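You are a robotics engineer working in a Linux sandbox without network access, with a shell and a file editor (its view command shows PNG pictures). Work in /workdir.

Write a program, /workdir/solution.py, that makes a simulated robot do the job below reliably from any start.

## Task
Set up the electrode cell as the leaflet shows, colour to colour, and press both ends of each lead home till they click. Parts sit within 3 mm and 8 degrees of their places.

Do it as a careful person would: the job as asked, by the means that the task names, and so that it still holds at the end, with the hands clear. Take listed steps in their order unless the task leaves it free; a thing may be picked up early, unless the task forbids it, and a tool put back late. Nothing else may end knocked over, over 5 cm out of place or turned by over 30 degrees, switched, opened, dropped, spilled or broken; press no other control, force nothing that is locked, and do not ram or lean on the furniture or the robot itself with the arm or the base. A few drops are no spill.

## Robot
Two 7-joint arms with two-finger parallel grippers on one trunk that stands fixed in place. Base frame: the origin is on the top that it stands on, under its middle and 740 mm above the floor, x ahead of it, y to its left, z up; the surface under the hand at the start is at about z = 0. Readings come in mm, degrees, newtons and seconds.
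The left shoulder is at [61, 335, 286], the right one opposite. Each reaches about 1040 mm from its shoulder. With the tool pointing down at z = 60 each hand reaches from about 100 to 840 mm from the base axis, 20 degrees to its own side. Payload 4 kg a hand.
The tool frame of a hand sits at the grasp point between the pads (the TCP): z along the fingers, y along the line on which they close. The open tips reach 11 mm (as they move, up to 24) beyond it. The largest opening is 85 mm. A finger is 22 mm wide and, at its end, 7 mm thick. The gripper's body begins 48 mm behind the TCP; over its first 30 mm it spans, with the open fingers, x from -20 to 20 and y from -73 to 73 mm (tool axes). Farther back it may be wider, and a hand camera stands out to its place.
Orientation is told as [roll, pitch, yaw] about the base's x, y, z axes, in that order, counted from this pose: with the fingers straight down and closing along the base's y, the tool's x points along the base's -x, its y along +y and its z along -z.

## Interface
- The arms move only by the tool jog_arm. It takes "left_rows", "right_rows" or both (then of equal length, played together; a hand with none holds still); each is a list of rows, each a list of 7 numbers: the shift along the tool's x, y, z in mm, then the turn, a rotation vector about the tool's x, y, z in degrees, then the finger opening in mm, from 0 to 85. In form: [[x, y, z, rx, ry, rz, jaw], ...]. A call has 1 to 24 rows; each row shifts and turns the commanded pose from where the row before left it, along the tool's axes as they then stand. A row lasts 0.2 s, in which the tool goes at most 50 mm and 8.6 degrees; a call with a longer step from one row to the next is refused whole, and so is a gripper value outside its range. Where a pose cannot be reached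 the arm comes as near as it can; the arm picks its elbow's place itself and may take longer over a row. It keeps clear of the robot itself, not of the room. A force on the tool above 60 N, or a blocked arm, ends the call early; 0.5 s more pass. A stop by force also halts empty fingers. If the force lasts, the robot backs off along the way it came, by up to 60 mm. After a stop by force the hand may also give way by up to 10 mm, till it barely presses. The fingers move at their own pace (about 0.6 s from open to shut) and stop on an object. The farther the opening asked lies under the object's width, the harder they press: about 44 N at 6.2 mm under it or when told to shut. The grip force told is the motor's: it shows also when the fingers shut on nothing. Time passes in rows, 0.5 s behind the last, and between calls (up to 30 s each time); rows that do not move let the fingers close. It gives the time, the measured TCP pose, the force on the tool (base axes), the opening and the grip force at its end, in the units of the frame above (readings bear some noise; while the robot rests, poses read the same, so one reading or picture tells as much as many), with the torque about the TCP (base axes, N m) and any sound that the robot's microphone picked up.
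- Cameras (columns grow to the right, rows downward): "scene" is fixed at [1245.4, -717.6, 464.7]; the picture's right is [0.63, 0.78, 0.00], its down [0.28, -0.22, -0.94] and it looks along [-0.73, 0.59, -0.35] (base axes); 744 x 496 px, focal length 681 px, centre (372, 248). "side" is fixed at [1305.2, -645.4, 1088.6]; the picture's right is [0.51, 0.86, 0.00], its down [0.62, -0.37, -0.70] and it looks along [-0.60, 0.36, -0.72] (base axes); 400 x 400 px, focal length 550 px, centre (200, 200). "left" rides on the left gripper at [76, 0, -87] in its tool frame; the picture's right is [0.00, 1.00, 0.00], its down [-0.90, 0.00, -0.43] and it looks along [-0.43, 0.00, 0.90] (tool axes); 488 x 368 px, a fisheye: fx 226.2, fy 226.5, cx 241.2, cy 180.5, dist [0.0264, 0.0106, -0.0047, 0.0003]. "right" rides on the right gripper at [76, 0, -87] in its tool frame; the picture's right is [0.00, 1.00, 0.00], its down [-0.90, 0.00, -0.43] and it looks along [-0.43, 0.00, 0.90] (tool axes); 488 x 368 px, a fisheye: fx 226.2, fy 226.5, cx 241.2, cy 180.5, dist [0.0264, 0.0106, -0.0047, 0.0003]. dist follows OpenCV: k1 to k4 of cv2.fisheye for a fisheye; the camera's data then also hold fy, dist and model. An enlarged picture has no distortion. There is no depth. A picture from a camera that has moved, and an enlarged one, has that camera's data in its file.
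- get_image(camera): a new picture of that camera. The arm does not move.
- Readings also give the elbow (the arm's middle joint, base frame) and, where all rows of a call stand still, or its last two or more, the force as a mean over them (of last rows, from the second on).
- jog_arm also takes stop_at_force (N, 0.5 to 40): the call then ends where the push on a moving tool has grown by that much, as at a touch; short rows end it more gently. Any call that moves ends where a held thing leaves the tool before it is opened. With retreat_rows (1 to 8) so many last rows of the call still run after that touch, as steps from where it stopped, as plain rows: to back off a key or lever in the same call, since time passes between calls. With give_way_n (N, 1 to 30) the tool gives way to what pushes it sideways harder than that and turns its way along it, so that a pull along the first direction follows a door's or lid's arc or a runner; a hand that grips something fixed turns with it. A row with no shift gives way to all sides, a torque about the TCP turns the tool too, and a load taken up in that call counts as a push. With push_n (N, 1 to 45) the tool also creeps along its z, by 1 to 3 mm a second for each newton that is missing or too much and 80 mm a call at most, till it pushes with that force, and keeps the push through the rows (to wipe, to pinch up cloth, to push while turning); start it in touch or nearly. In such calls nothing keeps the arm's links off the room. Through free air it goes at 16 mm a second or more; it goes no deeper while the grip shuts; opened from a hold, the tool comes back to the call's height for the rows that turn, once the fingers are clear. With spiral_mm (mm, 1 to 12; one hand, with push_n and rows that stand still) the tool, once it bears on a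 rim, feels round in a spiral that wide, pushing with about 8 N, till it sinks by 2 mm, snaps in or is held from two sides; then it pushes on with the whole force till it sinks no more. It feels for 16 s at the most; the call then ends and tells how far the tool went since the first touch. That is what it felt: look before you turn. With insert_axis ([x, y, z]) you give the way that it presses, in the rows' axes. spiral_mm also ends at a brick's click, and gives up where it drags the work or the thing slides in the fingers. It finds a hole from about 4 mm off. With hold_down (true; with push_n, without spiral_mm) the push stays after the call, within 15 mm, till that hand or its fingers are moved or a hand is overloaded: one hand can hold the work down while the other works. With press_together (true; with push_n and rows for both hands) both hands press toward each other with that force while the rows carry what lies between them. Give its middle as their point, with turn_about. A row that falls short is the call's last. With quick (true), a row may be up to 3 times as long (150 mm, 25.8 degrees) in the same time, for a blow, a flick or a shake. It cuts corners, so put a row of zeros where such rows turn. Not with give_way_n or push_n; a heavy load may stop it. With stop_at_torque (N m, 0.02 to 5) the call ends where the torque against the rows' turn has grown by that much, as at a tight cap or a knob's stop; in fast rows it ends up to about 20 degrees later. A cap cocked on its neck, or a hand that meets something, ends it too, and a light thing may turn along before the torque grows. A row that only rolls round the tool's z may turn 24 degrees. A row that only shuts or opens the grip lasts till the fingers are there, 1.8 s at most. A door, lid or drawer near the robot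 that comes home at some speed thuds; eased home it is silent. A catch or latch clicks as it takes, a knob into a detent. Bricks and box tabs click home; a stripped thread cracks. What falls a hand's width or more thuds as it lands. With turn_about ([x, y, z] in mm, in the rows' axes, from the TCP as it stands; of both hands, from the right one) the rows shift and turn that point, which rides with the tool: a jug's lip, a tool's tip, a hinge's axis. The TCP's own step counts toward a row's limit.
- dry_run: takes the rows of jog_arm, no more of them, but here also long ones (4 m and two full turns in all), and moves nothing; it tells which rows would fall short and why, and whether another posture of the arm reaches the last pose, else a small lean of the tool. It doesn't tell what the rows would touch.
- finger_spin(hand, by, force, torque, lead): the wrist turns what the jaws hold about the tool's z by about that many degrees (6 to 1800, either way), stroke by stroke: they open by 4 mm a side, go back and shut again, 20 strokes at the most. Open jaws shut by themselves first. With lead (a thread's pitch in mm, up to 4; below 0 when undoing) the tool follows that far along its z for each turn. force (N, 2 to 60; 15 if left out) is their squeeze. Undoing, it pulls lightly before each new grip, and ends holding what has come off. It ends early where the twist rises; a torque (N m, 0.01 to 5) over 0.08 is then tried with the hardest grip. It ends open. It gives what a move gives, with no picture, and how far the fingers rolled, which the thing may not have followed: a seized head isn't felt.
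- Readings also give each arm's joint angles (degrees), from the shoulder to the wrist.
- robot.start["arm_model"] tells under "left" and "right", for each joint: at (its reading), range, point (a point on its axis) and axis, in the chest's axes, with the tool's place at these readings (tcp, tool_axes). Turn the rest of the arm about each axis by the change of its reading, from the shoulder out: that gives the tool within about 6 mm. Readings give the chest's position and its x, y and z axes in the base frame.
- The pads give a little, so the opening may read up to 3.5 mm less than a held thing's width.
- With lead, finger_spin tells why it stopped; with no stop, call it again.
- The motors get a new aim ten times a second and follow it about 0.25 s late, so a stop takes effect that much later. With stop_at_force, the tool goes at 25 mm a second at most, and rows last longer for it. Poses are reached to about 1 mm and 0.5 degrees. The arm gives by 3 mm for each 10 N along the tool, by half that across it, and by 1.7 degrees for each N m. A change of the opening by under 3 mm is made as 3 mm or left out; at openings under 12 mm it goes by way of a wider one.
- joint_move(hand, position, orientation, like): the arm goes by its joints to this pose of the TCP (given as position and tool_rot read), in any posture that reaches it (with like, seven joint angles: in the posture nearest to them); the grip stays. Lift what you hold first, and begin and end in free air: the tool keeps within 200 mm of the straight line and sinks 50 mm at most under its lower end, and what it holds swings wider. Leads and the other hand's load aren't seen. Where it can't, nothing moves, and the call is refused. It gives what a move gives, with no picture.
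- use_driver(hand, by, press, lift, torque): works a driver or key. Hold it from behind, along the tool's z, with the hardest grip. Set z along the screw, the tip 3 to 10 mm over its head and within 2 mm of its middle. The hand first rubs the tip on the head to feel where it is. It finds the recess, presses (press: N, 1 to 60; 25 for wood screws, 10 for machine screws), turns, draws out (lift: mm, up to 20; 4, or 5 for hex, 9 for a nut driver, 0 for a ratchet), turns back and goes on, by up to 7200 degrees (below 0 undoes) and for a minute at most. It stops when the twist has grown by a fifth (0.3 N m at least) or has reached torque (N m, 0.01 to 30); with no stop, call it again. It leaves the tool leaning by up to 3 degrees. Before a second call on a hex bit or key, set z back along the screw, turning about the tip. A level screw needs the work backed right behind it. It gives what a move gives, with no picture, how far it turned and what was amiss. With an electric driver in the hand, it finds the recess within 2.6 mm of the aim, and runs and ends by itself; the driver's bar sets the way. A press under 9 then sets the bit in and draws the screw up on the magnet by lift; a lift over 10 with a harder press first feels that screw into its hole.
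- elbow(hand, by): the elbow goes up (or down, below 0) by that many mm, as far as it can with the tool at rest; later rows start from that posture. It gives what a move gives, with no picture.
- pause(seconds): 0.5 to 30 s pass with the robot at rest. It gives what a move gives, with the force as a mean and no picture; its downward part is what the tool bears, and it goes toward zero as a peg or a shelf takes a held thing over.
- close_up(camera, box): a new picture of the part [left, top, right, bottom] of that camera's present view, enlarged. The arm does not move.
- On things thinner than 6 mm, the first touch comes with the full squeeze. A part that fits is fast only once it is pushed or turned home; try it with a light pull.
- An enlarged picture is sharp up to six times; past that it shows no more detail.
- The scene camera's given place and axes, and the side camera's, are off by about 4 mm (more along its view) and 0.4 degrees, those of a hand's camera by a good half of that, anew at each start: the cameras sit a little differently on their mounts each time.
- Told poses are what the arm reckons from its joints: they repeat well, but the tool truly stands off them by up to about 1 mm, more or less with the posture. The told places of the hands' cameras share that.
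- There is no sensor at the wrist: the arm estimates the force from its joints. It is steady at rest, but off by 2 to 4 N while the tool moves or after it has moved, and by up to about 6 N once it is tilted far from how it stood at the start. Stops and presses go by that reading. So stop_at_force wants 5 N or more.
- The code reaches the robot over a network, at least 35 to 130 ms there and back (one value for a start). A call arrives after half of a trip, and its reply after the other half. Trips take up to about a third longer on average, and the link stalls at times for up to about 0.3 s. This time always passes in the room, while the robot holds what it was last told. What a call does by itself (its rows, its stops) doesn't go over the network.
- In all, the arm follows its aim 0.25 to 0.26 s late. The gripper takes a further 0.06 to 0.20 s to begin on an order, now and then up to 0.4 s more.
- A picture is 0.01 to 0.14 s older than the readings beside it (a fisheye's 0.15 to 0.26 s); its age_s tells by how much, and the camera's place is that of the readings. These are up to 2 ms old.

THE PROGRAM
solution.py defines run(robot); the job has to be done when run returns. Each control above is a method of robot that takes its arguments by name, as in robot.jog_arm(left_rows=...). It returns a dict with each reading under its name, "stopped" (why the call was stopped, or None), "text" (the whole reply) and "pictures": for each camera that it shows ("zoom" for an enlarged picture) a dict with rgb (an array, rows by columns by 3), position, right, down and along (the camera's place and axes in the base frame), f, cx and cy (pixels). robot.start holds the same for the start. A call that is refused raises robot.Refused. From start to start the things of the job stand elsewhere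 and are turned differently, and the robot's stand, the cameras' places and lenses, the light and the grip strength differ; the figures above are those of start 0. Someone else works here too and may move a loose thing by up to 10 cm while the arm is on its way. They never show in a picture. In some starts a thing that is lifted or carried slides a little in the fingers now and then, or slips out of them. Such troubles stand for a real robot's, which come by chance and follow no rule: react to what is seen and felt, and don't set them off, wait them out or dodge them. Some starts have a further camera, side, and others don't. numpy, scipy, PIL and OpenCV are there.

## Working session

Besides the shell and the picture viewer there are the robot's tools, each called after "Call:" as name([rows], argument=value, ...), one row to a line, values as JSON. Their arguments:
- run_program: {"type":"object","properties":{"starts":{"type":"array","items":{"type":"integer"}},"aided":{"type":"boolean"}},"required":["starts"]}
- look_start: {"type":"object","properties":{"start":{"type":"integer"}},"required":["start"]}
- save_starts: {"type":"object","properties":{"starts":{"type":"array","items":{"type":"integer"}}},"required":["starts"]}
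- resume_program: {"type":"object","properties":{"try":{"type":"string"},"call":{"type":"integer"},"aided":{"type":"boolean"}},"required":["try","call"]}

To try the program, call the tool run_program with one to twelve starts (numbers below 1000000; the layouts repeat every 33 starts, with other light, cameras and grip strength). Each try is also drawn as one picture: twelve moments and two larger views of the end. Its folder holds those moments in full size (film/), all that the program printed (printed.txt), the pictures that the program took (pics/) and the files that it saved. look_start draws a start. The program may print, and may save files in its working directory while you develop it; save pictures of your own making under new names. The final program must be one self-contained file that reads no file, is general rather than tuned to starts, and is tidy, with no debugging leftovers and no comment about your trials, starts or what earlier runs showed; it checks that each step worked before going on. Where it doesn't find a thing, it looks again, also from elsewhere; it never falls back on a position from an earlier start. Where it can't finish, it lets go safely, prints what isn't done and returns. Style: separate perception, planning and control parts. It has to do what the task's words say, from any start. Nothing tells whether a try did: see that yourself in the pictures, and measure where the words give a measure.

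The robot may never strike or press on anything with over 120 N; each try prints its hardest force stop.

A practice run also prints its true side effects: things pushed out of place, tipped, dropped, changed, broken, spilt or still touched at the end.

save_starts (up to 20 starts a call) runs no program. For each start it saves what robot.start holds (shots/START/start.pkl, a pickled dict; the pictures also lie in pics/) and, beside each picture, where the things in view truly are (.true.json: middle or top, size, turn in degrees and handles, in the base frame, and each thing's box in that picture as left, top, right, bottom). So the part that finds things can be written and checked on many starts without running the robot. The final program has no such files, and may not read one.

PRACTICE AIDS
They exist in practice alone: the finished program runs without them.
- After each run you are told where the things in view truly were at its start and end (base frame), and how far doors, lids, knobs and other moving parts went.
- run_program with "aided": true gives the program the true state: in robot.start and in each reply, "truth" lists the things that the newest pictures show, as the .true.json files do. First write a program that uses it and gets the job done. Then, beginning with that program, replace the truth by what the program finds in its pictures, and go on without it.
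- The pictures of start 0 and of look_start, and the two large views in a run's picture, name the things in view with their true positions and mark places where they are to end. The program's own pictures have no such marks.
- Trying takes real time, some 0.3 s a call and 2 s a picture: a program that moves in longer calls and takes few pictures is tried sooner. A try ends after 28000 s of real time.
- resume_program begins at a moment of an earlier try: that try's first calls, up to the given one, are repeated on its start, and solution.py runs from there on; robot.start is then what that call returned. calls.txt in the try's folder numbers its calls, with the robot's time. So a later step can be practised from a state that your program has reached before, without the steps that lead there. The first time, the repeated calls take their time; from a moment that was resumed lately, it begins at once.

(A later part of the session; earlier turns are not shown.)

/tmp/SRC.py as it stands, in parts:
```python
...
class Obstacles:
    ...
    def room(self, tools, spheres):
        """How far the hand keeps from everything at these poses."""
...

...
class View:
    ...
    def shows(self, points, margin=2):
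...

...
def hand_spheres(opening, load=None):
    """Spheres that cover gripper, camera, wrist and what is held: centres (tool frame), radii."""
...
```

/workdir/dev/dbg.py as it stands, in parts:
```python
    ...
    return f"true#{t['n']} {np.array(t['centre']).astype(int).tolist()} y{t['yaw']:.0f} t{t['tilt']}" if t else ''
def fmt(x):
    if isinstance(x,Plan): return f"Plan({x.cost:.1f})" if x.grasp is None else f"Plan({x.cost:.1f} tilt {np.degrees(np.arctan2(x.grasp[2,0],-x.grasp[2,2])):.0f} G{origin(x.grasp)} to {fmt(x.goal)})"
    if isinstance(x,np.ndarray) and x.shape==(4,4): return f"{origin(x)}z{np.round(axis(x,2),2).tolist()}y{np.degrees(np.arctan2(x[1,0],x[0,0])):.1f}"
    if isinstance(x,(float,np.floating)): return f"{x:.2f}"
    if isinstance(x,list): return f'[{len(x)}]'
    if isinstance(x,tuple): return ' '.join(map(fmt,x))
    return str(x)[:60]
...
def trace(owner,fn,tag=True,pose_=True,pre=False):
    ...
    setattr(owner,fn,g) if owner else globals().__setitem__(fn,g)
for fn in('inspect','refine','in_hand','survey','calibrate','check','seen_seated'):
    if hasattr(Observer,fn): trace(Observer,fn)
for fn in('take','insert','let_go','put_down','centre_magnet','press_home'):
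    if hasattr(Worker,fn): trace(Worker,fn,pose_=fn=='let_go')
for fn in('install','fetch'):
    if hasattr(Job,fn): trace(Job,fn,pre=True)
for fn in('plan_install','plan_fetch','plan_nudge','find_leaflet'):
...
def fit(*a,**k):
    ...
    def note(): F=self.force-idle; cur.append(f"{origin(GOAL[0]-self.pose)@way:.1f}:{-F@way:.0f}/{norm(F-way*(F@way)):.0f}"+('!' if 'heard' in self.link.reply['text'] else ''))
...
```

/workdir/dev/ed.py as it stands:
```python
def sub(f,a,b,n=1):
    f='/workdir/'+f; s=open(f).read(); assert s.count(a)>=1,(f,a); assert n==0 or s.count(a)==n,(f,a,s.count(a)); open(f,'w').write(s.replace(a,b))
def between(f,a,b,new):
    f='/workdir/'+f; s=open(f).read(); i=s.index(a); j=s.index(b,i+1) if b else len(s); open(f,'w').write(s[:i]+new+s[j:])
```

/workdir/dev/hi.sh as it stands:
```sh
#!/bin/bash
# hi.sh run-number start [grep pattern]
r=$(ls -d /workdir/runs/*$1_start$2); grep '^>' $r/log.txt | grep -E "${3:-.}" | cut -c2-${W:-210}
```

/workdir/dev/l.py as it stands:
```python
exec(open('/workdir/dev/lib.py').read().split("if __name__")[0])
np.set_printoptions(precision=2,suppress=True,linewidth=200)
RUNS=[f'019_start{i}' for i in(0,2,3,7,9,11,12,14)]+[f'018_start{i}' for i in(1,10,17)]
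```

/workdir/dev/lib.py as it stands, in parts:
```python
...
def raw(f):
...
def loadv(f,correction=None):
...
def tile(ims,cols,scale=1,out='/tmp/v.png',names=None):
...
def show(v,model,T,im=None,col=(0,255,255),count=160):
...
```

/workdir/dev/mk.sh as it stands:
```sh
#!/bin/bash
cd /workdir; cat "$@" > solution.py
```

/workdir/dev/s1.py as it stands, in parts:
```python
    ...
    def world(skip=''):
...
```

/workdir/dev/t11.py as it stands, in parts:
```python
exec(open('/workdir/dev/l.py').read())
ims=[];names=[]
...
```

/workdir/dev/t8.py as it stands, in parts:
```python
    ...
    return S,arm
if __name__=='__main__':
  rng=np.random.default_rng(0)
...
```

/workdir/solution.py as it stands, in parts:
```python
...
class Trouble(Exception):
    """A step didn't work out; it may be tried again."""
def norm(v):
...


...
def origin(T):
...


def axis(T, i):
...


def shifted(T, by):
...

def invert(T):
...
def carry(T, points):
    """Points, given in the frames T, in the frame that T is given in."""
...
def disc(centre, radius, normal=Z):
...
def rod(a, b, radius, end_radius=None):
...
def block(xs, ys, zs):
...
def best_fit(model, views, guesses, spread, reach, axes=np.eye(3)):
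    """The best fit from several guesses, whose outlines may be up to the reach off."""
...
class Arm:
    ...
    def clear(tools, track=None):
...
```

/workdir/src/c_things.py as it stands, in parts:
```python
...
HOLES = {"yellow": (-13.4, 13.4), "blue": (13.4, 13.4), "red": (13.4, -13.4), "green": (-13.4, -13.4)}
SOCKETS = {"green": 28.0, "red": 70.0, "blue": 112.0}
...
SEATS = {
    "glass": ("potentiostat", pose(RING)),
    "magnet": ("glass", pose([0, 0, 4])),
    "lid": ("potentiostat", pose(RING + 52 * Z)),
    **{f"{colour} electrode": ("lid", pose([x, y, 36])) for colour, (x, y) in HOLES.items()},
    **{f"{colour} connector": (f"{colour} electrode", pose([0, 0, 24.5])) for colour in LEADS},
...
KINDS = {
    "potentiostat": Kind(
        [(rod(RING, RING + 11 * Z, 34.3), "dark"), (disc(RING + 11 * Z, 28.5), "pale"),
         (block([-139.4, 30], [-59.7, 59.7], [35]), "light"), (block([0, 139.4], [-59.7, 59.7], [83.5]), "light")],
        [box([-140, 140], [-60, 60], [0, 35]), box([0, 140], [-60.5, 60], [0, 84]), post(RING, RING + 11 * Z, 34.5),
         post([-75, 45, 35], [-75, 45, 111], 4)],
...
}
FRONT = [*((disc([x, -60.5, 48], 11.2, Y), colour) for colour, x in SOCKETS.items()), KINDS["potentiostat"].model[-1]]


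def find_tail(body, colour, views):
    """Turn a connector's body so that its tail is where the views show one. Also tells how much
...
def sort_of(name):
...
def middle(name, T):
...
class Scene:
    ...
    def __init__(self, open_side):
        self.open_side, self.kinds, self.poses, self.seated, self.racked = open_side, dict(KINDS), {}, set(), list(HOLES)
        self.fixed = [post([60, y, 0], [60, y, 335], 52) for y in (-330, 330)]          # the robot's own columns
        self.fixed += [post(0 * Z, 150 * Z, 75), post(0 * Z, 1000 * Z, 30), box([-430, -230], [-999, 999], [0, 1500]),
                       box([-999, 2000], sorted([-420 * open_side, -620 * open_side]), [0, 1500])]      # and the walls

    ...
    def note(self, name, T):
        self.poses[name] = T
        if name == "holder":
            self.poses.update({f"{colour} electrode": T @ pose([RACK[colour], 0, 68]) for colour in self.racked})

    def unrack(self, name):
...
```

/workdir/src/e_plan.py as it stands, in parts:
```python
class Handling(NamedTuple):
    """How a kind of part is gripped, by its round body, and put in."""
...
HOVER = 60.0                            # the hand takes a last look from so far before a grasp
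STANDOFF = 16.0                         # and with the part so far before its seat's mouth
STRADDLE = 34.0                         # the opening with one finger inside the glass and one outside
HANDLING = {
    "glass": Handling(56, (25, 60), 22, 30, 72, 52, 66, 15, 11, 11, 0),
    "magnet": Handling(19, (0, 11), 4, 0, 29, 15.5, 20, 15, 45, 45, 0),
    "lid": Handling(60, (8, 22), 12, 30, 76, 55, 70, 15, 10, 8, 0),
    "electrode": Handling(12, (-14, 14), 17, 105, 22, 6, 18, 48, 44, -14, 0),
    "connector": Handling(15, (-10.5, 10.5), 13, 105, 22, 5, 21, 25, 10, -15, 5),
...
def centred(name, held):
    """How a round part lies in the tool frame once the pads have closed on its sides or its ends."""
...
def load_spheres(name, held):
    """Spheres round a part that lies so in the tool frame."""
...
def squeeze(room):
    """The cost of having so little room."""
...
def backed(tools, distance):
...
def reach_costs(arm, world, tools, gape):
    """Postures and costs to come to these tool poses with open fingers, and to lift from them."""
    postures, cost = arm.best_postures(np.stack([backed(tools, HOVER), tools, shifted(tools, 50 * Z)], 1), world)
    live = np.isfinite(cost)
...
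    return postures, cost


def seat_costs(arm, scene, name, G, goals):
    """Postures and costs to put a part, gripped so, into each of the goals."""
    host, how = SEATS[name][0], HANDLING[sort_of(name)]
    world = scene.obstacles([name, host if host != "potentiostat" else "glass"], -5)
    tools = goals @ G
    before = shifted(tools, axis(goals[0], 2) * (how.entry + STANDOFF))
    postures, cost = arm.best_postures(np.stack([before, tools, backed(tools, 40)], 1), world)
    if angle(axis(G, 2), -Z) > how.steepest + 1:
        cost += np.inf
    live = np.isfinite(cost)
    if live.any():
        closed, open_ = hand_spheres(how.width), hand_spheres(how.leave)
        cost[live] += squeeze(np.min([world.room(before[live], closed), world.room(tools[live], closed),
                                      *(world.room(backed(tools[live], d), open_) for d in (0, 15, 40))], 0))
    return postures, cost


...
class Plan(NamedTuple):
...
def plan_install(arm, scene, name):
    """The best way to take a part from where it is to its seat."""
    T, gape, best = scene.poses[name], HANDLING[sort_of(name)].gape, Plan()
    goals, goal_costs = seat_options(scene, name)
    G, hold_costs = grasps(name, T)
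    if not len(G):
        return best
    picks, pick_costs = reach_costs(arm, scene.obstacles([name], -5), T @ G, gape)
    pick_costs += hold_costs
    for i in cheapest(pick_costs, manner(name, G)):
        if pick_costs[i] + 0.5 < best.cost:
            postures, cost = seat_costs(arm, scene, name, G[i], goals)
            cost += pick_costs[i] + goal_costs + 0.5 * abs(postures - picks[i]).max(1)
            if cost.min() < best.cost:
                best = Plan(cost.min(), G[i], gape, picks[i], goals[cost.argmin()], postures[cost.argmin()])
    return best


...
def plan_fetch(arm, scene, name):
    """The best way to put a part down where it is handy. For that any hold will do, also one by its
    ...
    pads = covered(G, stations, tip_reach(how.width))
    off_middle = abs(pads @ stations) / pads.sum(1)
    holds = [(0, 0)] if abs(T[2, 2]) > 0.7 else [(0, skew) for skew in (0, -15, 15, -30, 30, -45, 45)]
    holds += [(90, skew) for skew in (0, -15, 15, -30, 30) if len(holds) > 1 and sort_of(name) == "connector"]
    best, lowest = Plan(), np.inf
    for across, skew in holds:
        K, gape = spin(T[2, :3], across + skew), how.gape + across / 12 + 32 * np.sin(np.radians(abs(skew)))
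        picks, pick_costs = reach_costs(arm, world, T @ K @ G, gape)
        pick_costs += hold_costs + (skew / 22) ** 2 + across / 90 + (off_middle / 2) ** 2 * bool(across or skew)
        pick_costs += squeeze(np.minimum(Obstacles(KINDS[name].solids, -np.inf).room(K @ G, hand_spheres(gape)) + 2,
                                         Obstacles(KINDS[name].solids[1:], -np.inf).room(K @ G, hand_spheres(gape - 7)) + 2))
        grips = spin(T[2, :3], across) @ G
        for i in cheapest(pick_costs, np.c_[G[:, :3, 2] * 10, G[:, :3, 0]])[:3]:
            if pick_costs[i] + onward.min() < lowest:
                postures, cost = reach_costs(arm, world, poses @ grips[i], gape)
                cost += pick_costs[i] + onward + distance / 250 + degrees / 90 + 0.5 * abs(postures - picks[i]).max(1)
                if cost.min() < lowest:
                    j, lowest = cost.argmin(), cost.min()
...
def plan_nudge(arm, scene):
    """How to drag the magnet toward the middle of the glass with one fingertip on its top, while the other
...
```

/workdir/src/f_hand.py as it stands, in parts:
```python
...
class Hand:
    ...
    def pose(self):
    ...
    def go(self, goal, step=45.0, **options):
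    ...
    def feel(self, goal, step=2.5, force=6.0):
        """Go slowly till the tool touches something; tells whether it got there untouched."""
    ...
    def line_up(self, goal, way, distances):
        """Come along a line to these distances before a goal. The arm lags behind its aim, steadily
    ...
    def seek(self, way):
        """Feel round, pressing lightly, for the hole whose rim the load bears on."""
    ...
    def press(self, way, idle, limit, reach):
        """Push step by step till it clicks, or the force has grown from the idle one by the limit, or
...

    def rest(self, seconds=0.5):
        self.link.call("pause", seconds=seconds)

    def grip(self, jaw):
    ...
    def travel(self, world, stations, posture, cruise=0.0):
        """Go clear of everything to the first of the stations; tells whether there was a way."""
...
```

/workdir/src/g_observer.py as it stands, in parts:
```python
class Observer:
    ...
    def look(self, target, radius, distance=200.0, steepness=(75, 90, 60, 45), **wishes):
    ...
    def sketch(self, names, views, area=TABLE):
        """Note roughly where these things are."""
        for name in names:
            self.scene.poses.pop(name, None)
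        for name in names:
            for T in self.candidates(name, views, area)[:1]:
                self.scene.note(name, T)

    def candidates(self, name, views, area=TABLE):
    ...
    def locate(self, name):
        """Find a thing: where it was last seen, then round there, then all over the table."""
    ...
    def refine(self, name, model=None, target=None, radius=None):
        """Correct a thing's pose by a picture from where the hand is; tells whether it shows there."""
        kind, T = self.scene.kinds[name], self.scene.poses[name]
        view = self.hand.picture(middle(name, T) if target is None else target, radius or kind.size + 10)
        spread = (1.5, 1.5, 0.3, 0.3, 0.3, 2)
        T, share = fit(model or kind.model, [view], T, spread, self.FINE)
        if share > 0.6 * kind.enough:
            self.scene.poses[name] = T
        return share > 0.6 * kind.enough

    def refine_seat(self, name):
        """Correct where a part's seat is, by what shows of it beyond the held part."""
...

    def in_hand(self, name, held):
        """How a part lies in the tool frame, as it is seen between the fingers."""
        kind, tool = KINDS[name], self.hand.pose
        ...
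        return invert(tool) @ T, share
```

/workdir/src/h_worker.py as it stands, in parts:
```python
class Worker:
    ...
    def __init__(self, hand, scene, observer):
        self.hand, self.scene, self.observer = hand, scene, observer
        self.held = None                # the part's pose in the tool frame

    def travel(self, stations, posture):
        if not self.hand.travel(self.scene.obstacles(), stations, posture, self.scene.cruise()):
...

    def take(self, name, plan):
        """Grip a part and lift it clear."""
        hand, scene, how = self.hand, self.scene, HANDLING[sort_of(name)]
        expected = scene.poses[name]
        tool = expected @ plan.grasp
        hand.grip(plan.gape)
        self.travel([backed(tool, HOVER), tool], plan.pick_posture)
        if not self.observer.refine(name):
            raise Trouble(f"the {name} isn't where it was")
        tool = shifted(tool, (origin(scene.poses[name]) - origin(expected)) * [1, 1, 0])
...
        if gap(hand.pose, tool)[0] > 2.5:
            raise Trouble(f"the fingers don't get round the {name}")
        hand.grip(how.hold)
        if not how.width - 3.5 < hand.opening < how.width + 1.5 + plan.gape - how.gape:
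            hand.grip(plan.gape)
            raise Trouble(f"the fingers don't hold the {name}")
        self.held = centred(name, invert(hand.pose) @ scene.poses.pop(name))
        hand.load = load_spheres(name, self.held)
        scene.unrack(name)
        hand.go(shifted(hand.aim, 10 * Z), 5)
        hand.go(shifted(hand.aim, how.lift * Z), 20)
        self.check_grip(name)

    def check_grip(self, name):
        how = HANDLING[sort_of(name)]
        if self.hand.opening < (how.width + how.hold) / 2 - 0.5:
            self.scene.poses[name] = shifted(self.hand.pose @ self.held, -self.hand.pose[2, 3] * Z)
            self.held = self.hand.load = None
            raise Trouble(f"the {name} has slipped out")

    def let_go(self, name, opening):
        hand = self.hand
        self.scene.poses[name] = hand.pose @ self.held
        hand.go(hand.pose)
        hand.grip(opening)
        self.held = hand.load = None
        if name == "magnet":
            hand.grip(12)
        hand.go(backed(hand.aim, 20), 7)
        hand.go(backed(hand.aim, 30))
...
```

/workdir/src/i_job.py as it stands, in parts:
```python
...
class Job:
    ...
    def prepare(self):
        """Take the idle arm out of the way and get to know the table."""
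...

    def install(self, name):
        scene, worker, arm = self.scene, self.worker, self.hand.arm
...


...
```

```bash
cd /workdir; cat > /tmp/e.py <<'EOF'
exec(open('/workdir/dev/ed.py').read())
sub('src/f_hand.py','''    def rest(self''','''    def ease(self, way):
        """Take back the part of the aim that only presses along this way."""
        self.go(shifted(self.aim, way * min(origin(self.pose - self.aim) @ way, 0)))

    def rest(self''')
sub('src/c_things.py','''KINDS["potentiostat"].model[-1]]
''','''KINDS["potentiostat"].model[-1]]
GLASS_IN_RING = [(disc(4 * Z, 25), "dim"), (disc(60 * Z, 25), "pale")]
MAGNET_IN_GLASS = [(rod(0 * Z, 11 * Z, 9.5), "pale")]
''')
sub('src/c_things.py','''        self.open_side, self.kinds, self.poses, self.seated, self.racked = open_side, dict(KINDS), {}, set(), list(HOLES)
''','''        self.open_side, self.kinds, self.poses = open_side, dict(KINDS), {}
        self.seated, self.racked = set(), list(HOLES)
        self.misses = []                # tool poses from which taking a part went wrong
''')
sub('src/c_things.py','''        self.poses[name] = T
        if name == "holder":''','''        """Put a thing down as being at this pose; what it carries goes along."""
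        for part in self.seated:
            if SEATS[part][0] == name or (name, part) == ("glass", "lid"):
                self.note(part, T @ invert(self.poses[name]) @ self.poses[part])
        self.poses[name] = T
        if name == "holder":''')
sub('src/c_things.py',''' or (name, part) == ("glass", "lid"):''',':')
sub('src/e_plan.py','''def seat_costs''','''def shunned(scene, tools):
    """The cost of trying again much like what went wrong."""
    return sum(5 * np.exp(-(distance / 30) ** 2 - (degrees / 20) ** 2)
               for distance, degrees in (gap(miss, tools) for miss in scene.misses))


def seat_costs''')
sub('src/e_plan.py','''    pick_costs += hold_costs
''','''    pick_costs += hold_costs + shunned(scene, T @ G)
''')
sub('src/e_plan.py','''        pick_costs += hold_costs + (skew / 22) ** 2 + across / 90 + (off_middle / 2) ** 2 * bool(across or skew)
''','''        pick_costs += hold_costs + shunned(scene, T @ K @ G)
        pick_costs += (skew / 22) ** 2 + across / 90 + (off_middle / 2) ** 2 * bool(across or skew)
''')
sub('src/e_plan.py','''"magnet": Handling(19, (0, 11), 4, 0, 29, 15.5, 20,''','''"magnet": Handling(19, (0, 11), 4, 0, 29, 15.5, 21,''')
sub('src/g_observer.py','''            self.scene.poses[name] = T
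        return share > 0.6''','''            self.scene.note(name, T)
        return share > 0.6''')
sub('src/g_observer.py','''    def in_hand(''','''    def find_sockets(self):
        """Correct the potentiostat's pose by a look at its front."""
        T, seen = self.scene.poses["potentiostat"], []
        target = carry(T, [SOCKETS["red"], -60, 48])
        for _ in range(3):
            view = self.look(target, 95, 250, (45, 60), toward=Z - 1.5 * axis(T, 1), avoid=seen, spare=60)
            guesses = T @ pose(block([0], [-5, 5, 15], [0]))
            found, share = best_fit(FRONT, [view], guesses, (5, 5, 0.3, 0.05, 0.05, 3), 8)
            if share > 0.35:
                return self.scene.note("potentiostat", found)
            seen.append(view.eye - target)
        raise Trouble("the sockets aren't found")

    def look_into_glass(self):
        """Note where the glass in the ring is, and the magnet in it; tells which of them are there."""
        scene, seat = self.scene, self.scene.seat("glass")
        view = self.look(origin(seat), 48, 200, (90, 80), spare=80)
        glass, share = fit(GLASS_IN_RING, [view], seat, (2, 2, 2, 0.3, 0.3, 0.01), (5.0, 4.0, *self.FINE))
        if share < 0.5 or gap(glass, seat)[0] > 4:
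            return []
        scene.note("glass", pose(origin(glass) * [1, 1, 0] + seat[2, 3] * Z, seat[:3, :3]))
        guesses = scene.seat("magnet") @ pose(block([-10, 0, 10], [-10, 0, 10], [0]))
        magnet, share = best_fit(MAGNET_IN_GLASS, [view], guesses, (5, 5, 0.1, 0.01, 0.01, 0.01), 7)
        if share < 0.7:
            return ["glass"]
        scene.note("magnet", magnet)
        return ["glass", "magnet"]

    def check(self, name):
        """Look, from several sides if need be, whether a part is in its seat, and note its pose if so."""
        if name in ("glass", "magnet"):
            return name in self.look_into_glass()
        kind, seat, sort, seen = KINDS[name], self.scene.seat(name), sort_of(name), []
        target, model = middle(name, seat), kind.model[:2] if sort == "plug" else kind.model
        spread, leeway = ((3, 3, 1, 3, 3, 0.01), 8) if sort == "connector" else ((1.5, 1.5, 1.5, 2, 2, 2), 3.5)
        for _ in range(3):
            view = self.look(target, kind.size + 15, 200, (60, 75, 45), avoid=seen, spare=min(kind.size, 40))
            T, share = fit(model, [view], seat, spread, (5.0, 4.0, *self.FINE), seat[:3, :3])
            if share > kind.enough and gap(T, seat)[0] < leeway and gap(T, seat)[1] < 8:
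                self.scene.note(name, T)
                return True
            seen.append(view.eye - target)
        return False

    def in_hand(''')
between('src/h_worker.py','    def take(',None,'''    def take(self, name, plan):
        """Grip a part and lift it clear."""
        hand, scene, how = self.hand, self.scene, HANDLING[sort_of(name)]
        expected = scene.poses[name]
        tool = expected @ plan.grasp
        hand.grip(plan.gape)
        self.travel([backed(tool, HOVER), tool], plan.pick_posture)
        if not self.observer.refine(name):
            raise Trouble(f"the {name} isn't where it was")
        tool = shifted(tool, (origin(scene.poses[name]) - origin(expected)) * [1, 1, 0])
        try:
            hand.feel(hand.line_up(tool, axis(tool, 2), (36, 20)))
            if gap(hand.pose, tool)[0] > 2.5:
                raise Trouble(f"the fingers don't get round the {name}")
            hand.grip(how.hold)
            if not how.width - 3.5 < hand.opening < how.width + 1.5 + plan.gape - how.gape:
                raise Trouble(f"the fingers don't hold the {name}")
        except Trouble:
            scene.misses.append(tool)
            hand.grip(plan.gape)
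            hand.go(backed(tool, HOVER), 10)
            raise
        self.source = plan._replace(goal=scene.poses[name], place_posture=plan.pick_posture)
        self.held = centred(name, invert(hand.pose) @ scene.poses.pop(name))
        hand.load = load_spheres(name, self.held)
        scene.unrack(name)
        hand.go(shifted(hand.aim, 10 * Z), 5)
        hand.go(shifted(hand.aim, how.lift * Z), 20)
        self.check_grip(name)

    def holds(self, name):
        """Whether the part is in the fingers; if it has slipped out, it is taken to lie below them."""
        how = HANDLING[sort_of(name)]
        if self.held is not None and self.hand.opening < (how.width + how.hold) / 2 - 0.5:
            self.scene.poses[name] = shifted(self.hand.pose @ self.held, -self.hand.pose[2, 3] * Z)
            self.held = self.hand.load = None
        return self.held is not None

    def check_grip(self, name):
        if not self.holds(name):
            raise Trouble(f"the {name} has slipped out")

    def let_go(self, name, opening):
        hand = self.hand
        self.scene.poses[name] = hand.pose @ self.held
        hand.grip(opening)
        self.held = hand.load = None
        if name == "magnet":
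            hand.rest()
            hand.grip(12)
        hand.go(backed(hand.aim, 20), 7)
        hand.go(backed(hand.aim, 30))

    def put_down(self, name, plan):
        """Carry the held part to a free spot and leave it there."""
        hand, lift = self.hand, HANDLING[sort_of(name)].lift
        tool = plan.goal @ invert(self.held)
        self.travel([shifted(tool, (lift + 10) * Z), tool], plan.place_posture)
        self.check_grip(name)
        hand.feel(shifted(hand.line_up(tool, -Z, (lift + 4, lift)), -1.5 * Z), 2)
        hand.ease(-Z)
        self.let_go(name, hand.opening + 12)

    def insert(self, name, plan):
        """Carry the held part to its seat and put it in, till it clicks if it has a catch."""
        hand, scene, how = self.hand, self.scene, HANDLING[sort_of(name)]
        host = SEATS[name][0]
        in_host, way = invert(scene.poses[host]) @ plan.goal, -axis(plan.goal, 2)
        tool = plan.goal @ invert(self.held)
        self.travel([shifted(tool, -way * (how.entry + STANDOFF)), tool], plan.place_posture)
        self.check_grip(name)
        self.held, _ = self.observer.in_hand(name, self.held)
        self.observer.refine_seat(name)
        tool = scene.poses[host] @ in_host @ invert(self.held)
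        try:
            home = hand.line_up(tool, way, (how.entry + 9, how.entry + 3))
            idle, clicks = hand.force, hand.link.clicks
            hand.feel(shifted(home, 4 * way * (name != "magnet")), 2)
            if origin(tool - hand.pose) @ way > how.catch + 2 and name != "magnet":
                hand.seek(way)
            if origin(tool - hand.pose) @ way > how.catch + 2.5:
                raise Trouble(f"the {name} doesn't go in")
        except Trouble:
            hand.go(shifted(tool, -way * (how.entry + STANDOFF)), 5)
            raise
        if how.catch and hand.link.clicks == clicks:
            hand.press(way, idle, 32, 12)
        if name != "magnet":
            hand.ease(way)
        self.let_go(name, how.leave)

    def nudge_magnet(self):
        """Drag the magnet toward the middle of the glass."""
        hand = self.hand
        (start, end), posture = plan_nudge(hand.arm, self.scene)
        hand.grip(STRADDLE)
        self.travel([backed(start, HOVER), start], posture)
        hand.feel(shifted(hand.line_up(start, -Z, (52, 46)), -4 * Z), 2)
        if abs(hand.pose[2, 3] - start[2, 3]) < 3:
            for _ in range(4):
                rest = origin(end - hand.pose) * [1, 1, 0]
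                if norm(rest) > 0.5:
                    hand.go(shifted(hand.aim, rest), 2)
        hand.go(shifted(hand.aim, 8 * Z), 4)
        hand.go(backed(start, HOVER), 15)
''')
sub('src/h_worker.py','''        self.held = None                # the part's pose in the tool frame
''','''        self.held = None                # the part's pose in the tool frame
        self.source = None              # the plan to put it back where it came from
''')
sub('src/i_job.py','spots_','parks',0)
between('src/i_job.py','    def install(',None,'''    def pick(self, name):
        """Take a part so that it can be put in; one that lies awkwardly is first fetched to a better spot."""
        scene, worker, arm = self.scene, self.worker, self.hand.arm
        for fetched in range(3):
            if name not in [f"{colour} electrode" for colour in scene.racked]:
                self.observer.locate(name)
            plan = plan_install(arm, scene, name)
            fetch = plan_fetch(arm, scene, name) if plan.cost > 7 and fetched < 2 else Plan()
            if not fetch.cost < plan.cost - 2:
                break
            worker.take(name, fetch)
            worker.put_down(name, fetch)
        if plan.cost == np.inf:
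            raise Trouble(f"the hand can't get at the {name}")
        worker.take(name, plan)
        return plan

    def centre_magnet(self):
        for _ in range(8):
            if gap(self.scene.poses["magnet"], self.scene.seat("magnet"))[0] < 1.9:
                return
            self.worker.nudge_magnet()
            if not self.observer.check("magnet"):
                break
        raise Trouble("the magnet doesn't get to the middle of the glass")

    def install(self, name):
        """Bring a part to its seat, trying again after each trouble."""
        scene, worker, observer = self.scene, self.worker, self.observer
        for attempt in range(3):
            try:
                if sort_of(name) == "plug":
                    observer.find_sockets()
                if attempt and name.split()[0] in scene.racked:
                    observer.locate("holder")
                plan = self.pick(name)
                for _ in range(3):
                    try:
                        worker.insert(name, plan)
                        break
                    except Trouble:
                        worker.check_grip(name)
                else:
                    raise Trouble(f"the {name} doesn't go in")
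                if observer.check(name):
                    scene.seated.add(name)
                    return
            except Trouble:
                if worker.holds(name):
                    worker.put_down(name, worker.source)


def run(robot):
    job = Job(robot)
    job.prepare()
    for name in SEATS:
        job.install(name)
        if name == "magnet":
            job.centre_magnet()
''')
sub('dev/dbg.py',"'check','seen_seated')","'check','find_sockets')")
sub('dev/dbg.py',"'centre_magnet','press_home')","'nudge_magnet','press_home')")
sub('dev/dbg.py',"if hasattr(Job,fn): trace(Job,fn,pre=True)","if hasattr(Job,fn): trace(Job,fn,pose_=False)")
sub('dev/dbg.py',"def fmt(x):\n","def fmt(x):\n    if isinstance(x,np.ndarray) and x.shape!=(4,4): return ''\n")
EOF
python3 /tmp/e.py; dev/mk.sh src/*.py dev/dbg.py; python3 -m pyflakes solution.py 2>&1 | head; python3 dev/t8.py
```

```text
python3.13: No module named pyflakes
 0 [ 530 -118] gl 0.7/-15 ma 2.5/0 li 1.4/-30 <inf>5.0 bco 6.1/-45 gco 6.7/-90 rco 4.7/-75 <inf>3.5 bpl 4.0/90 gpl 4.5/90 rpl 3.9/90 6s
 1 [ 530 -118] gl 0.8/-15 ma 1.5/0 li 1.2/-30 <inf>4.4 bco 5.8/-45 <inf>5.2 gco 6.3/75 <inf>4.2 rco 5.5/-45 <inf>3.3 bpl 3.9/90 <inf>3.1 gpl 3.7/-90 <inf>3.2 rpl 4.0/90 13s
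 2 [ 580 -118] gl 0.8/-15 ma 1.3/0 li 1.0/-15 bco 6.2/-45 gco 4.5/-75 <inf>4.3 rco 5.2/-75 <inf>3.2 bpl 4.3/90 gpl 4.9/-75 <inf>3.1 rpl 4.4/90 7s
 3 [ 430 -118] gl 1.2/-30 ma 2.2/0 <inf>0.6 li 1.1/-15 <inf>4.9 bco 6.2/45 <12>7.4 gco 8.6/-75 <8>4.2 rco 5.5/75 <inf>3.2 bpl 3.7/75 gpl 3.9/90 rpl 3.6/90 10s
 4 [ 530 -118] gl 0.9/-15 ma 1.5/0 li 1.7/-30 <inf>4.6 bco 6.0/45 <inf>4.1 gco 5.2/-75 rco 4.6/-45 <inf>3.2 bpl 3.9/90 gpl 3.7/90 rpl 5.4/-75 7s
 5 [ 530 -118] gl 1.2/-30 ma 1.5/0 li 1.0/-15 <11>5.5 bco 6.5/45 gco 5.9/-75 <inf>4.7 rco 5.6/-60 bpl 5.6/-75 gpl 4.6/-75 <inf>3.3 rpl 4.0/90 7s
 6 [ 630 -118] gl 0.8/0 ma 1.4/0 li 2.8/-30 bco 6.5/60 gco 6.5/90 <inf>5.5 rco 6.2/-60 <inf>3.1 bpl 3.8/-75 <inf>3.1 gpl 4.0/90 <inf>3.4 rpl 3.6/-75 8s
 7 [ 530 -118] gl 0.6/0 ma 1.5/0 li 1.0/-30 bco 5.5/-45 <10>5.5 gco 6.8/90 <12>4.2 rco 5.1/-45 bpl 4.8/-75 gpl 4.0/-75 <inf>3.1 rpl 4.1/-90 7s
 8 [470 118] gl 1.6/-30 ma 3.2/0 li 0.8/-15 bco 5.4/45 gco 6.9/-90 rco 6.4/45 bpl 5.7/-90 <inf>3.2 gpl 4.0/-90 rpl 4.6/-75 4s
 9 [ 530 -118] gl 0.6/0 <inf>1.4 ma 1.6/0 li 0.9/-15 bco 5.8/-45 <inf>5.2 gco 6.5/75 <8>4.0 rco 4.8/-45 <inf>3.3 bpl 4.1/90 gpl 5.2/-75 <inf>3.2 rpl 3.9/90 10s
10 [ 630 -118] gl 0.7/15 ma 1.3/0 li 2.4/-30 <inf>inf bco NO[844 -46] <inf>3.6 gco 4.4/-75 <inf>inf rco NO[487 101] <inf>3.6 bpl 4.4/90 <inf>3.6 gpl 4.2/90 <8>3.3 rpl 3.8/-75 9s
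11 [570 118] gl 0.8/-15 ma 2.3/0 li 2.2/-30 bco 3.5/-75 gco 6.0/45 rco 4.7/-90 bpl 4.5/-90 gpl 4.2/75 rpl 4.2/75 2s
12 [ 530 -118] gl 2.2/-30 ma 1.6/0 li 1.3/-30 bco 5.7/-60 gco 5.6/75 rco 4.3/-75 bpl 4.6/-90 gpl 4.0/-75 <inf>3.1 rpl 4.3/75 4s
13 [ 580 -118] gl 0.6/-15 ma 2.9/0 li 0.8/-15 <11>6.0 bco 7.3/-45 gco 6.9/90 rco 6.6/90 <inf>3.0 bpl 3.8/-75 <inf>3.3 gpl 3.9/-75 rpl 4.6/-75 7s
14 [ 530 -118] gl 0.8/15 ma 1.4/0 li 1.4/-30 <inf>5.0 bco 6.5/-45 gco 6.1/-90 <inf>4.5 rco 5.1/-75 <inf>3.2 bpl 4.3/90 gpl 4.6/90 rpl 4.5/-75 7s
15 [ 530 -118] gl 1.0/-15 <inf>1.8 ma 1.9/0 li 1.4/-15 <9>4.7 bco 5.2/-45 <9>5.4 gco 6.6/75 rco 5.9/-60 <inf>3.2 bpl 4.4/90 <inf>3.2 gpl 3.8/90 <inf>3.2 rpl 3.8/90 10s
16 [ 530 -118] gl 0.8/-15 ma 1.5/0 li 0.9/-15 bco 5.8/-60 gco 6.3/-90 rco 6.1/-60 bpl 3.9/-75 gpl 4.0/-90 <inf>3.2 rpl 4.2/90 4s
17 [ 530 -118] gl 0.7/-15 ma 2.0/0 li 1.8/-30 <inf>4.7 bco 5.9/45 gco 6.9/-90 rco 6.0/-90 <inf>3.1 bpl 3.8/-90 gpl 5.4/-75 rpl 3.7/-75 4s
18 [ 580 -118] gl 0.6/15 ma 2.0/0 li 1.1/-30 <inf>5.4 bco 6.9/-45 <8>3.8 gco 4.4/-75 rco 5.5/-75 <inf>3.3 bpl 3.8/-75 <inf>3.1 gpl 4.0/90 rpl 5.2/-90 8s
19 [ 530 -118] gl 0.6/0 ma 2.0/0 li 1.4/-30 bco 6.1/-45 gco 4.4/-75 <8>3.8 rco 4.5/-75 <inf>3.2 bpl 3.6/90 <inf>3.1 gpl 4.4/75 <inf>3.1 rpl 3.8/-90 9s
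```

```bash
cd /workdir; python3 - <<'EOF'
exec(open('/workdir/dev/ed.py').read())
sub('src/e_plan.py','''    cost[live] += squeeze(np.min([world.room(backed(tools[live], d), hand_spheres(gape)) for d in (0, 20, HOVER)], 0) - 2)''','''    cost[live] += 2 * squeeze(np.min([world.room(backed(tools[live], d), hand_spheres(gape)) for d in (0, 20, HOVER)], 0))''')
EOF
dev/mk.sh src/*.py dev/dbg.py
```

```text
(no output)
```

Call:
run_program(starts=[0,11,12,33], aided=true)

```text
start 0: the program ran to its end; ended at 159 s after 100 calls; force stops 0; side effects: none; picture: runs/024_start0/film.png
truly, at the start (base frame, mm): glass cell middle [675.0, -281.0, 30.0], turned 177.0 degrees; stirring magnet middle [312.0, -171.0, 6.0], turned -155.0 degrees; cell lid middle [380.0, -289.0, 11.0], turned 134.0 degrees; green electrode middle [270.0, -76.0, 51.0], turned -32.0 degrees; red electrode middle [202.0, -34.0, 51.0], turned -32.0 degrees; blue electrode middle [304.0, -97.0, 51.0], turned -32.0 degrees; yellow gas tube middle [236.0, -55.0, 52.0], turned -32.0 degrees; green connector middle [736.0, -252.0, 9.0], turned 146.0 degrees; green plug middle [756.0, -300.0, 6.0], turned -123.0 degrees; red connector middle [509.0, -264.0, 8.0], turned 164.0 degrees; red plug middle [690.0, -210.0, 6.0], turned -94.0 degrees; blue connector middle [919.0, -57.0, 8.0], turned -164.0 degrees; blue plug middle [847.0, -91.0, 6.0], turned 88.0 degrees; leaflet middle [422.0, 162.0, 133.0], turned 5.0 degrees; potentiostat middle [530.0, -118.0, 56.0], turned 0.0 degrees; electrode holder middle [253.0, -65.0, 27.0], turned -32.0 degrees
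truly, at the end (base frame, mm): glass cell middle [675.0, -281.0, 30.0], turned 177.0 degrees; stirring magnet middle [312.0, -171.0, 6.0], turned -155.0 degrees; cell lid middle [380.0, -289.0, 11.0], turned 134.0 degrees; green electrode middle [270.0, -76.0, 51.0], turned -32.0 degrees; red electrode middle [202.0, -34.0, 51.0], turned -32.0 degrees; blue electrode middle [304.0, -97.0, 51.0], turned -32.0 degrees; yellow gas tube middle [236.0, -55.0, 52.0], turned -32.0 degrees; green connector middle [736.0, -252.0, 9.0], turned 146.0 degrees; green plug middle [756.0, -300.0, 6.0], turned -123.0 degrees; red connector middle [509.0, -264.0, 8.0], turned 164.0 degrees; red plug middle [690.0, -210.0, 6.0], turned -94.0 degrees; blue connector middle [919.0, -57.0, 8.0], turned -164.0 degrees; blue plug middle [847.0, -91.0, 6.0], turned 88.0 degrees; electrode holder middle [253.0, -65.0, 27.0], turned -32.0 degrees; leaflet middle [422.0, 162.0, 133.0], turned 5.0 degrees; potentiostat middle [530.0, -118.0, 56.0], turned 0.0 degrees
EXC Trouble("the holder isn't found")

start 11: the program ran to its end; ended at 973 s after 692 calls; force stops 0; side effects: none; picture: runs/024_start11/film.png
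truly, at the start (base frame, mm): glass cell middle [693.0, 259.0, 30.0], turned 50.0 degrees; stirring magnet middle [373.0, 182.0, 6.0], turned -122.0 degrees; cell lid middle [789.0, 291.0, 11.0], turned -13.0 degrees; green electrode middle [821.0, 127.0, 51.0], turned -178.0 degrees; red electrode middle [901.0, 130.0, 51.0], turned -178.0 degrees; blue electrode middle [781.0, 126.0, 51.0], turned -178.0 degrees; yellow gas tube middle [861.0, 129.0, 52.0], turned -178.0 degrees; green connector middle [349.0, 326.0, 7.0], turned -10.0 degrees; green plug middle [333.0, 359.0, 6.0], turned 74.0 degrees; red connector middle [618.0, 227.0, 7.0], turned -170.0 degrees; red plug middle [270.0, 199.0, 6.0], turned -95.0 degrees; blue connector middle [357.0, 50.0, 7.0], turned -144.0 degrees; blue plug middle [257.0, -2.0, 6.0], turned -104.0 degrees; leaflet middle [688.0, -142.0, 133.0], turned -179.0 degrees; potentiostat middle [570.0, 118.0, 56.0], turned 180.0 degrees; red lead middle [420.0, 218.0, 2.0]
truly, at the end (base frame, mm): glass cell middle [645.0, 109.0, 65.0], turned 34.0 degrees; stirring magnet middle [645.0, 110.0, 45.0], turned -85.0 degrees; cell lid middle [645.0, 97.0, 98.0], turned -179.0 degrees; green electrode middle [821.0, 127.0, 51.0], turned -179.0 degrees; red electrode middle [631.0, 123.0, 106.0], turned 118.0 degrees; blue electrode middle [631.0, 96.0, 106.0], turned -174.0 degrees; yellow gas tube middle [658.0, 97.0, 107.0], turned -169.0 degrees; green connector middle [350.0, 325.0, 7.0], turned -15.0 degrees; green plug middle [540.0, 183.0, 48.0], turned -7.0 degrees; red connector middle [636.0, 126.0, 148.0], turned 35.0 degrees; red plug middle [443.0, 203.0, 6.0], turned -139.0 degrees; blue connector middle [628.0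, 100.0, 148.0], turned 130.0 degrees; blue plug middle [456.0, 175.0, 48.0], turned 1.0 degrees; red lead middle [576.0, 184.0, 44.0]; blue lead middle [538.0, 218.0, 75.0]; potentiostat middle [570.0, 106.0, 56.0], turned -179.0 degrees

start 12: the program ran to its end; ended at 263 s after 195 calls; force stops 0; side effects: none; picture: runs/024_start12/film.png
truly, at the start (base frame, mm): glass cell middle [194.0, -335.0, 30.0], turned -162.0 degrees; stirring magnet middle [673.0, -262.0, 6.0], turned 145.0 degrees; cell lid middle [368.0, -252.0, 11.0], turned -138.0 degrees; green electrode middle [286.0, -105.0, 51.0], turned -20.0 degrees; red electrode middle [211.0, -78.0, 51.0], turned -20.0 degrees; blue electrode middle [324.0, -119.0, 51.0], turned -20.0 degrees; yellow gas tube middle [249.0, -91.0, 52.0], turned -20.0 degrees; green connector middle [598.0, -283.0, 8.0], turned 94.0 degrees; green plug middle [817.0, -333.0, 6.0], turned -95.0 degrees; red connector middle [517.0, -275.0, 7.0], turned 57.0 degrees; red plug middle [849.0, -195.0, 6.0], turned -160.0 degrees; blue connector middle [733.0, -298.0, 8.0], turned 34.0 degrees; blue plug middle [702.0, -14.0, 6.0], turned 111.0 degrees; leaflet middle [485.0, 191.0, 133.0], turned -6.0 degrees; potentiostat middle [530.0, -118.0, 56.0], turned 0.0 degrees; electrode holder middle [268.0, -98.0, 27.0], turned -20.0 degrees
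truly, at the end (base frame, mm): glass cell middle [455.0, -118.0, 65.0], turned 148.0 degrees; stirring magnet middle [673.0, -262.0, 6.0], turned 145.0 degrees; cell lid middle [368.0, -252.0, 11.0], turned -138.0 degrees; green electrode middle [286.0, -105.0, 51.0], turned -20.0 degrees; red electrode middle [211.0, -78.0, 51.0], turned -20.0 degrees; blue electrode middle [324.0, -119.0, 51.0], turned -20.0 degrees; yellow gas tube middle [249.0, -91.0, 52.0], turned -20.0 degrees; green connector middle [598.0, -283.0, 8.0], turned 94.0 degrees; green plug middle [817.0, -333.0, 6.0], turned -95.0 degrees; red connector middle [517.0, -275.0, 7.0], turned 57.0 degrees; red plug middle [849.0, -195.0, 6.0], turned -160.0 degrees; blue connector middle [733.0, -298.0, 8.0], turned 34.0 degrees; blue plug middle [702.0, -14.0, 6.0], turned 111.0 degrees; red lead middle [708.0, -236.0, 3.0]; green lead middle [739.0, -322.0, 3.0]; potentiostat middle [530.0, -118.0, 56.0], turned 0.0 degrees
EXC KeyError('glass')

start 33: the program ran to its end; ended at 191 s after 137 calls; force stops 0; side effects: none; picture: runs/024_start33/film.png
truly, at the start (base frame, mm): glass cell middle [675.0, -281.0, 30.0], turned 177.0 degrees; stirring magnet middle [312.0, -171.0, 6.0], turned -155.0 degrees; cell lid middle [380.0, -289.0, 11.0], turned 134.0 degrees; green electrode middle [270.0, -76.0, 51.0], turned -32.0 degrees; red electrode middle [202.0, -34.0, 51.0], turned -32.0 degrees; blue electrode middle [304.0, -97.0, 51.0], turned -32.0 degrees; yellow gas tube middle [236.0, -55.0, 52.0], turned -32.0 degrees; green connector middle [736.0, -252.0, 9.0], turned 146.0 degrees; green plug middle [756.0, -300.0, 6.0], turned -123.0 degrees;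 red connector middle [509.0, -264.0, 8.0], turned 164.0 degrees; red plug middle [690.0, -210.0, 6.0], turned -94.0 degrees; blue connector middle [919.0, -57.0, 8.0], turned -164.0 degrees; blue plug middle [847.0, -91.0, 6.0], turned 88.0 degrees; leaflet middle [422.0, 162.0, 133.0], turned 5.0 degrees; green lead middle [751.0, -338.0, 7.0]; red lead middle [636.0, -234.0, 2.0]
truly, at the end (base frame, mm): glass cell middle [455.0, -118.0, 65.0], turned -143.0 degrees; stirring magnet middle [454.0, -118.0, 45.0], turned -153.0 degrees; cell lid middle [380.0, -289.0, 11.0], turned 134.0 degrees; green electrode middle [270.0, -76.0, 51.0], turned -32.0 degrees; red electrode middle [202.0, -34.0, 51.0], turned -32.0 degrees; blue electrode middle [304.0, -97.0, 51.0], turned -32.0 degrees; yellow gas tube middle [236.0, -55.0, 52.0], turned -32.0 degrees; green connector middle [736.0, -252.0, 9.0], turned 146.0 degrees; green plug middle [756.0, -300.0, 6.0], turned -123.0 degrees; red connector middle [509.0, -264.0, 8.0], turned 164.0 degrees; red plug middle [690.0, -210.0, 6.0], turned -94.0 degrees; blue connector middle [919.0, -57.0, 8.0], turned -164.0 degrees; blue plug middle [847.0, -91.0, 6.0], turned 88.0 degrees; potentiostat middle [530.0, -118.0, 56.0], turned 0.0 degrees; red lead middle [636.0, -234.0, 2.0]; electrode holder middle [253.0, -65.0, 27.0], turned -32.0 degrees
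EXC Trouble("the magnet doesn't get to the middle of the glass")
```

```bash
cd /workdir; W=170 dev/hi.sh 024 0 | grep -v calib | head -24; echo; W=150 dev/hi.sh 024 12 | grep -v calib| grep -A22 'take glass' | head -24; echo; W=150 dev/hi.sh 024 33 | grep -A14 'take glass' ;  W=150 dev/hi.sh 024 33 | grep -A18 'take magnet'
```

```text
#16 survey  = [4] 
#16 find_leaflet  = [424.3 159.6   0.1]z[-0.0, 0.0, 1.0]y4.9 0.64 
 sketch potentiostat [ 532.  -118.3    0. ]z[-0.0, 0.0, 1.0]y-0.1 true#16 [530, -118, 56] y0 t0
 sketch holder [256.8 -66.1   0.2]z[-0.0, -0.0, 1.0]y-31.7 true#10 [253, -65, 27] y-32 t0
 sketch lid [ 392.1 -284.9    0.1]z[0.0, 0.0, 1.0]y133.0 true#16 [380, -289, 11] y134 t0
 sketch glass [ 672.9 -284.3    0.1]z[-0.0, 0.0, 1.0]y0.0 true#16 [675, -281, 30] y177 t0
 sketch magnet [ 315.5 -174.3   -0. ]z[-0.0, 0.0, 1.0]y0.0 true#16 [312, -171, 6] y-155 t0
      share 0.65
#22 inspect potentiostat = True [ 531.  -120.6   -0.2]z[-0.0, -0.0, 1.0]y-0.1 d[-1.  -2.3 -0.2] true#22 [530, -118, 56] y0 t0 
      share 0.75
#49 inspect potentiostat = True [ 530.6 -119.5    0.1]z[-0.0, -0.0, 1.0]y-0.2 d[-0.4  1.   0.3] true#49 [530, -118, 56] y0 t0 
      share 0.40
#55 inspect holder = False [256.8 -66.1   0.2]z[-0.0, -0.0, 1.0]y-31.7  true#55 [253, -65, 27] y-32 t0 
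      share 0.41
#64 inspect holder = False 
#76 survey  = [4] 
      share 0.41
#82 inspect holder = False 
#94 survey  = [4] 
      share 0.42
#100 inspect holder = False 
 EXC Traceback (most recent call last):
 end cpu 14 clock 158.7

 #71 take glass  
      share 0.55
  #74 in_hand glass = [24.6  0.2 52.6]z[-0.49, 0.01, -0.87]y-0.8 0.55 
     line_up miss [ 0.2 -0.9  0. ] 0.2deg lag [-0.8 -0.2  0.9]
  #81 let_go glass  [ 455.6 -118.4   34.4]z[-0.0, -0.0, 1.0]y-50.1  true#81 [455, -118, 65] y148 t0 
 #81 insert glass  
      share 0.46
 #84 check glass = False [ 455.6 -118.4   34.4]z[-0.0, -0.0, 1.0]y-50.1  true#84 [455, -118, 65] y148 t0 
 #87 inspect glass = False [ 455.6 -118.4   34.4]z[-0.0, -0.0, 1.0]y-50.1  true#87 [455, -118, 65] y148 t0 
 #93 inspect glass = False 
 #96 inspect glass = False 
 #108 survey  = [4] 
 #111 inspect glass = False 
 #114 inspect glass = False 
 #117 inspect glass = False 
 #120 inspect glass = False 
 #132 survey  = [4] 
 #135 inspect glass = False 
 #138 inspect glass = False 
 #141 inspect glass = False 
 #153 survey  = [4] 
 #156 inspect glass = False 
 #159 inspect glass = False 

 #80 take glass  
      share 0.52
  #83 in_hand glass = [-12.7   0.4  56.3]z[0.26, 0.01, -0.96]y46.4 0.52 
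     line_up miss [-0.5 -0.2 -0. ] 0.2deg lag [1.2 0.3 0.5]
  #90 let_go glass  [ 455.3 -117.7   34.7]z[-0.01, -0.0, 1.0]y40.4  true#90 [455, -118, 65] y-142 t0 
 #90 insert glass  
      share 0.73
 #93 check glass = True [ 455.  -117.9   34.9]z[-0.0, -0.0, 1.0]y0.2 d[-0.3 -0.2  0.1] true#93 [455, -118, 65] y-142 t0 
#93 install glass  
      share 0.77
 #99 inspect magnet = True [ 312.6 -171.8   -0.9]z[0.0, 0.0, 1.0]y0.1 d[-1.9  1.  -0.9] true#99 [312, -171, 6] y-155 t0 
 #99 plan_install magnet = Plan(2.5 tilt 0 G[ 0.   0.  31.4] to [ 455.  -117.9   50.4]z[-0.0, -0.0, 1.0]y0.2) 
      share 0.72
  #103 refine magnet = True [ 312.8 -171.5   -1. ]z[0.0, 0.0, 1.0]y0.1 d[ 0.2  0.3 -0. ] true#103 [312, -171, 6] y-155 t0 
     line_up miss [ 0.3 -0.4  0. ] 0.2deg lag [ 0.7  1.  -0. ]
 #109 take magnet  
      share 0.36
  #112 in_hand magnet = [-0.4 -0.2 31.2]z[-0.0, -0.0, -1.0]y60.0 0.36 
     line_up miss [ 0.8 -0.1  0. ] 0.1deg lag [0.9 0.3 0.3]
  #120 let_go magnet  [ 455.6 -117.9   50.4]z[-0.0, 0.0, 1.0]y0.2  true#120 [456, -118, 45] y-153 t0 
 #120 insert magnet  
      share 0.37
 #123 check magnet = False [ 455.6 -117.9   50.4]z[-0.0, 0.0, 1.0]y0.2  true#123 [456, -118, 45] y-153 t0 
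 #123 inspect magnet TROUBLE there is no place to look from true#123 [456, -118, 45] y-153 t0
 #123 inspect magnet TROUBLE there is no place to look from true#123 [456, -118, 45] y-153 t0
#123 install magnet  
 #123 plan_nudge  =   
     line_up miss [-0.2 -0.2  0. ] 0.2deg lag [0.4 0.7 0.5]
#134 nudge_magnet   
      share 0.38
#137 check magnet = False [ 455.6 -117.9   50.4]z[-0.0, 0.0, 1.0]y0.2  true#137 [454, -118, 45] y-153 t0 
 EXC Traceback (most recent call last):
 end cpu 10 clock 191.1
```

```bash
cd /workdir; cat > dev/ov.py <<'EOF'
# ov.py cols scale run:tag,tag ... : pictures with the believed models drawn in
exec(open('/workdir/dev/l.py').read())
def overlay(f,draw=True):
    v=loadv(f); d=raw(f); im=v.rgb.copy(); P=dict(d['poses']); nm=v.name.split('-',1)[1].replace('-',' ') if '-' in v.name else ''
    if d.get('held') is not None and draw:
        miss=[n for n in SEATS if n not in P and n not in d['seated']]
        n=nm if nm in miss else miss[0] if miss else None
        if n: show(v,KINDS[n].model,d['tool']@d['held'],im,(255,0,255),60)
    for n,T in P.items():
        if draw and n!='leaflet' and v.shows(carry(T,KINDS[n].model[0][0])).any(): show(v,KINDS[n].model,T,im,(0,255,255),60 if KINDS[n].size<50 else 200)
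    return cv2.resize(im,None,fx=480/max(im.shape),fy=480/max(im.shape),interpolation=cv2.INTER_AREA),f.split('start')[1].split('/')[0]+' '+v.name
def files(specs):
    F=[]
    for a in specs:
        r,tags=a.split(':'); r=r.replace('_','_start')
        for t in tags.split(','): F+=sorted(glob.glob(f'/workdir/runs/*{r}/v/v*{t}*.pkl'))
    return F
if __name__=='__main__':
    R=[overlay(f,not os.environ.get('RAW')) for f in files(sys.argv[3:])]
    tile([r[0] for r in R],int(sys.argv[1]),float(sys.argv[2]),names=[r[1] for r in R])
EOF
RAW=1 python3 dev/ov.py 4 0.7 024_0:0052,0055 024_12:check-glass 024_33:check-glass,check-magnet 024_11:check-glass,check-magnet
```

```text
(no output)
```

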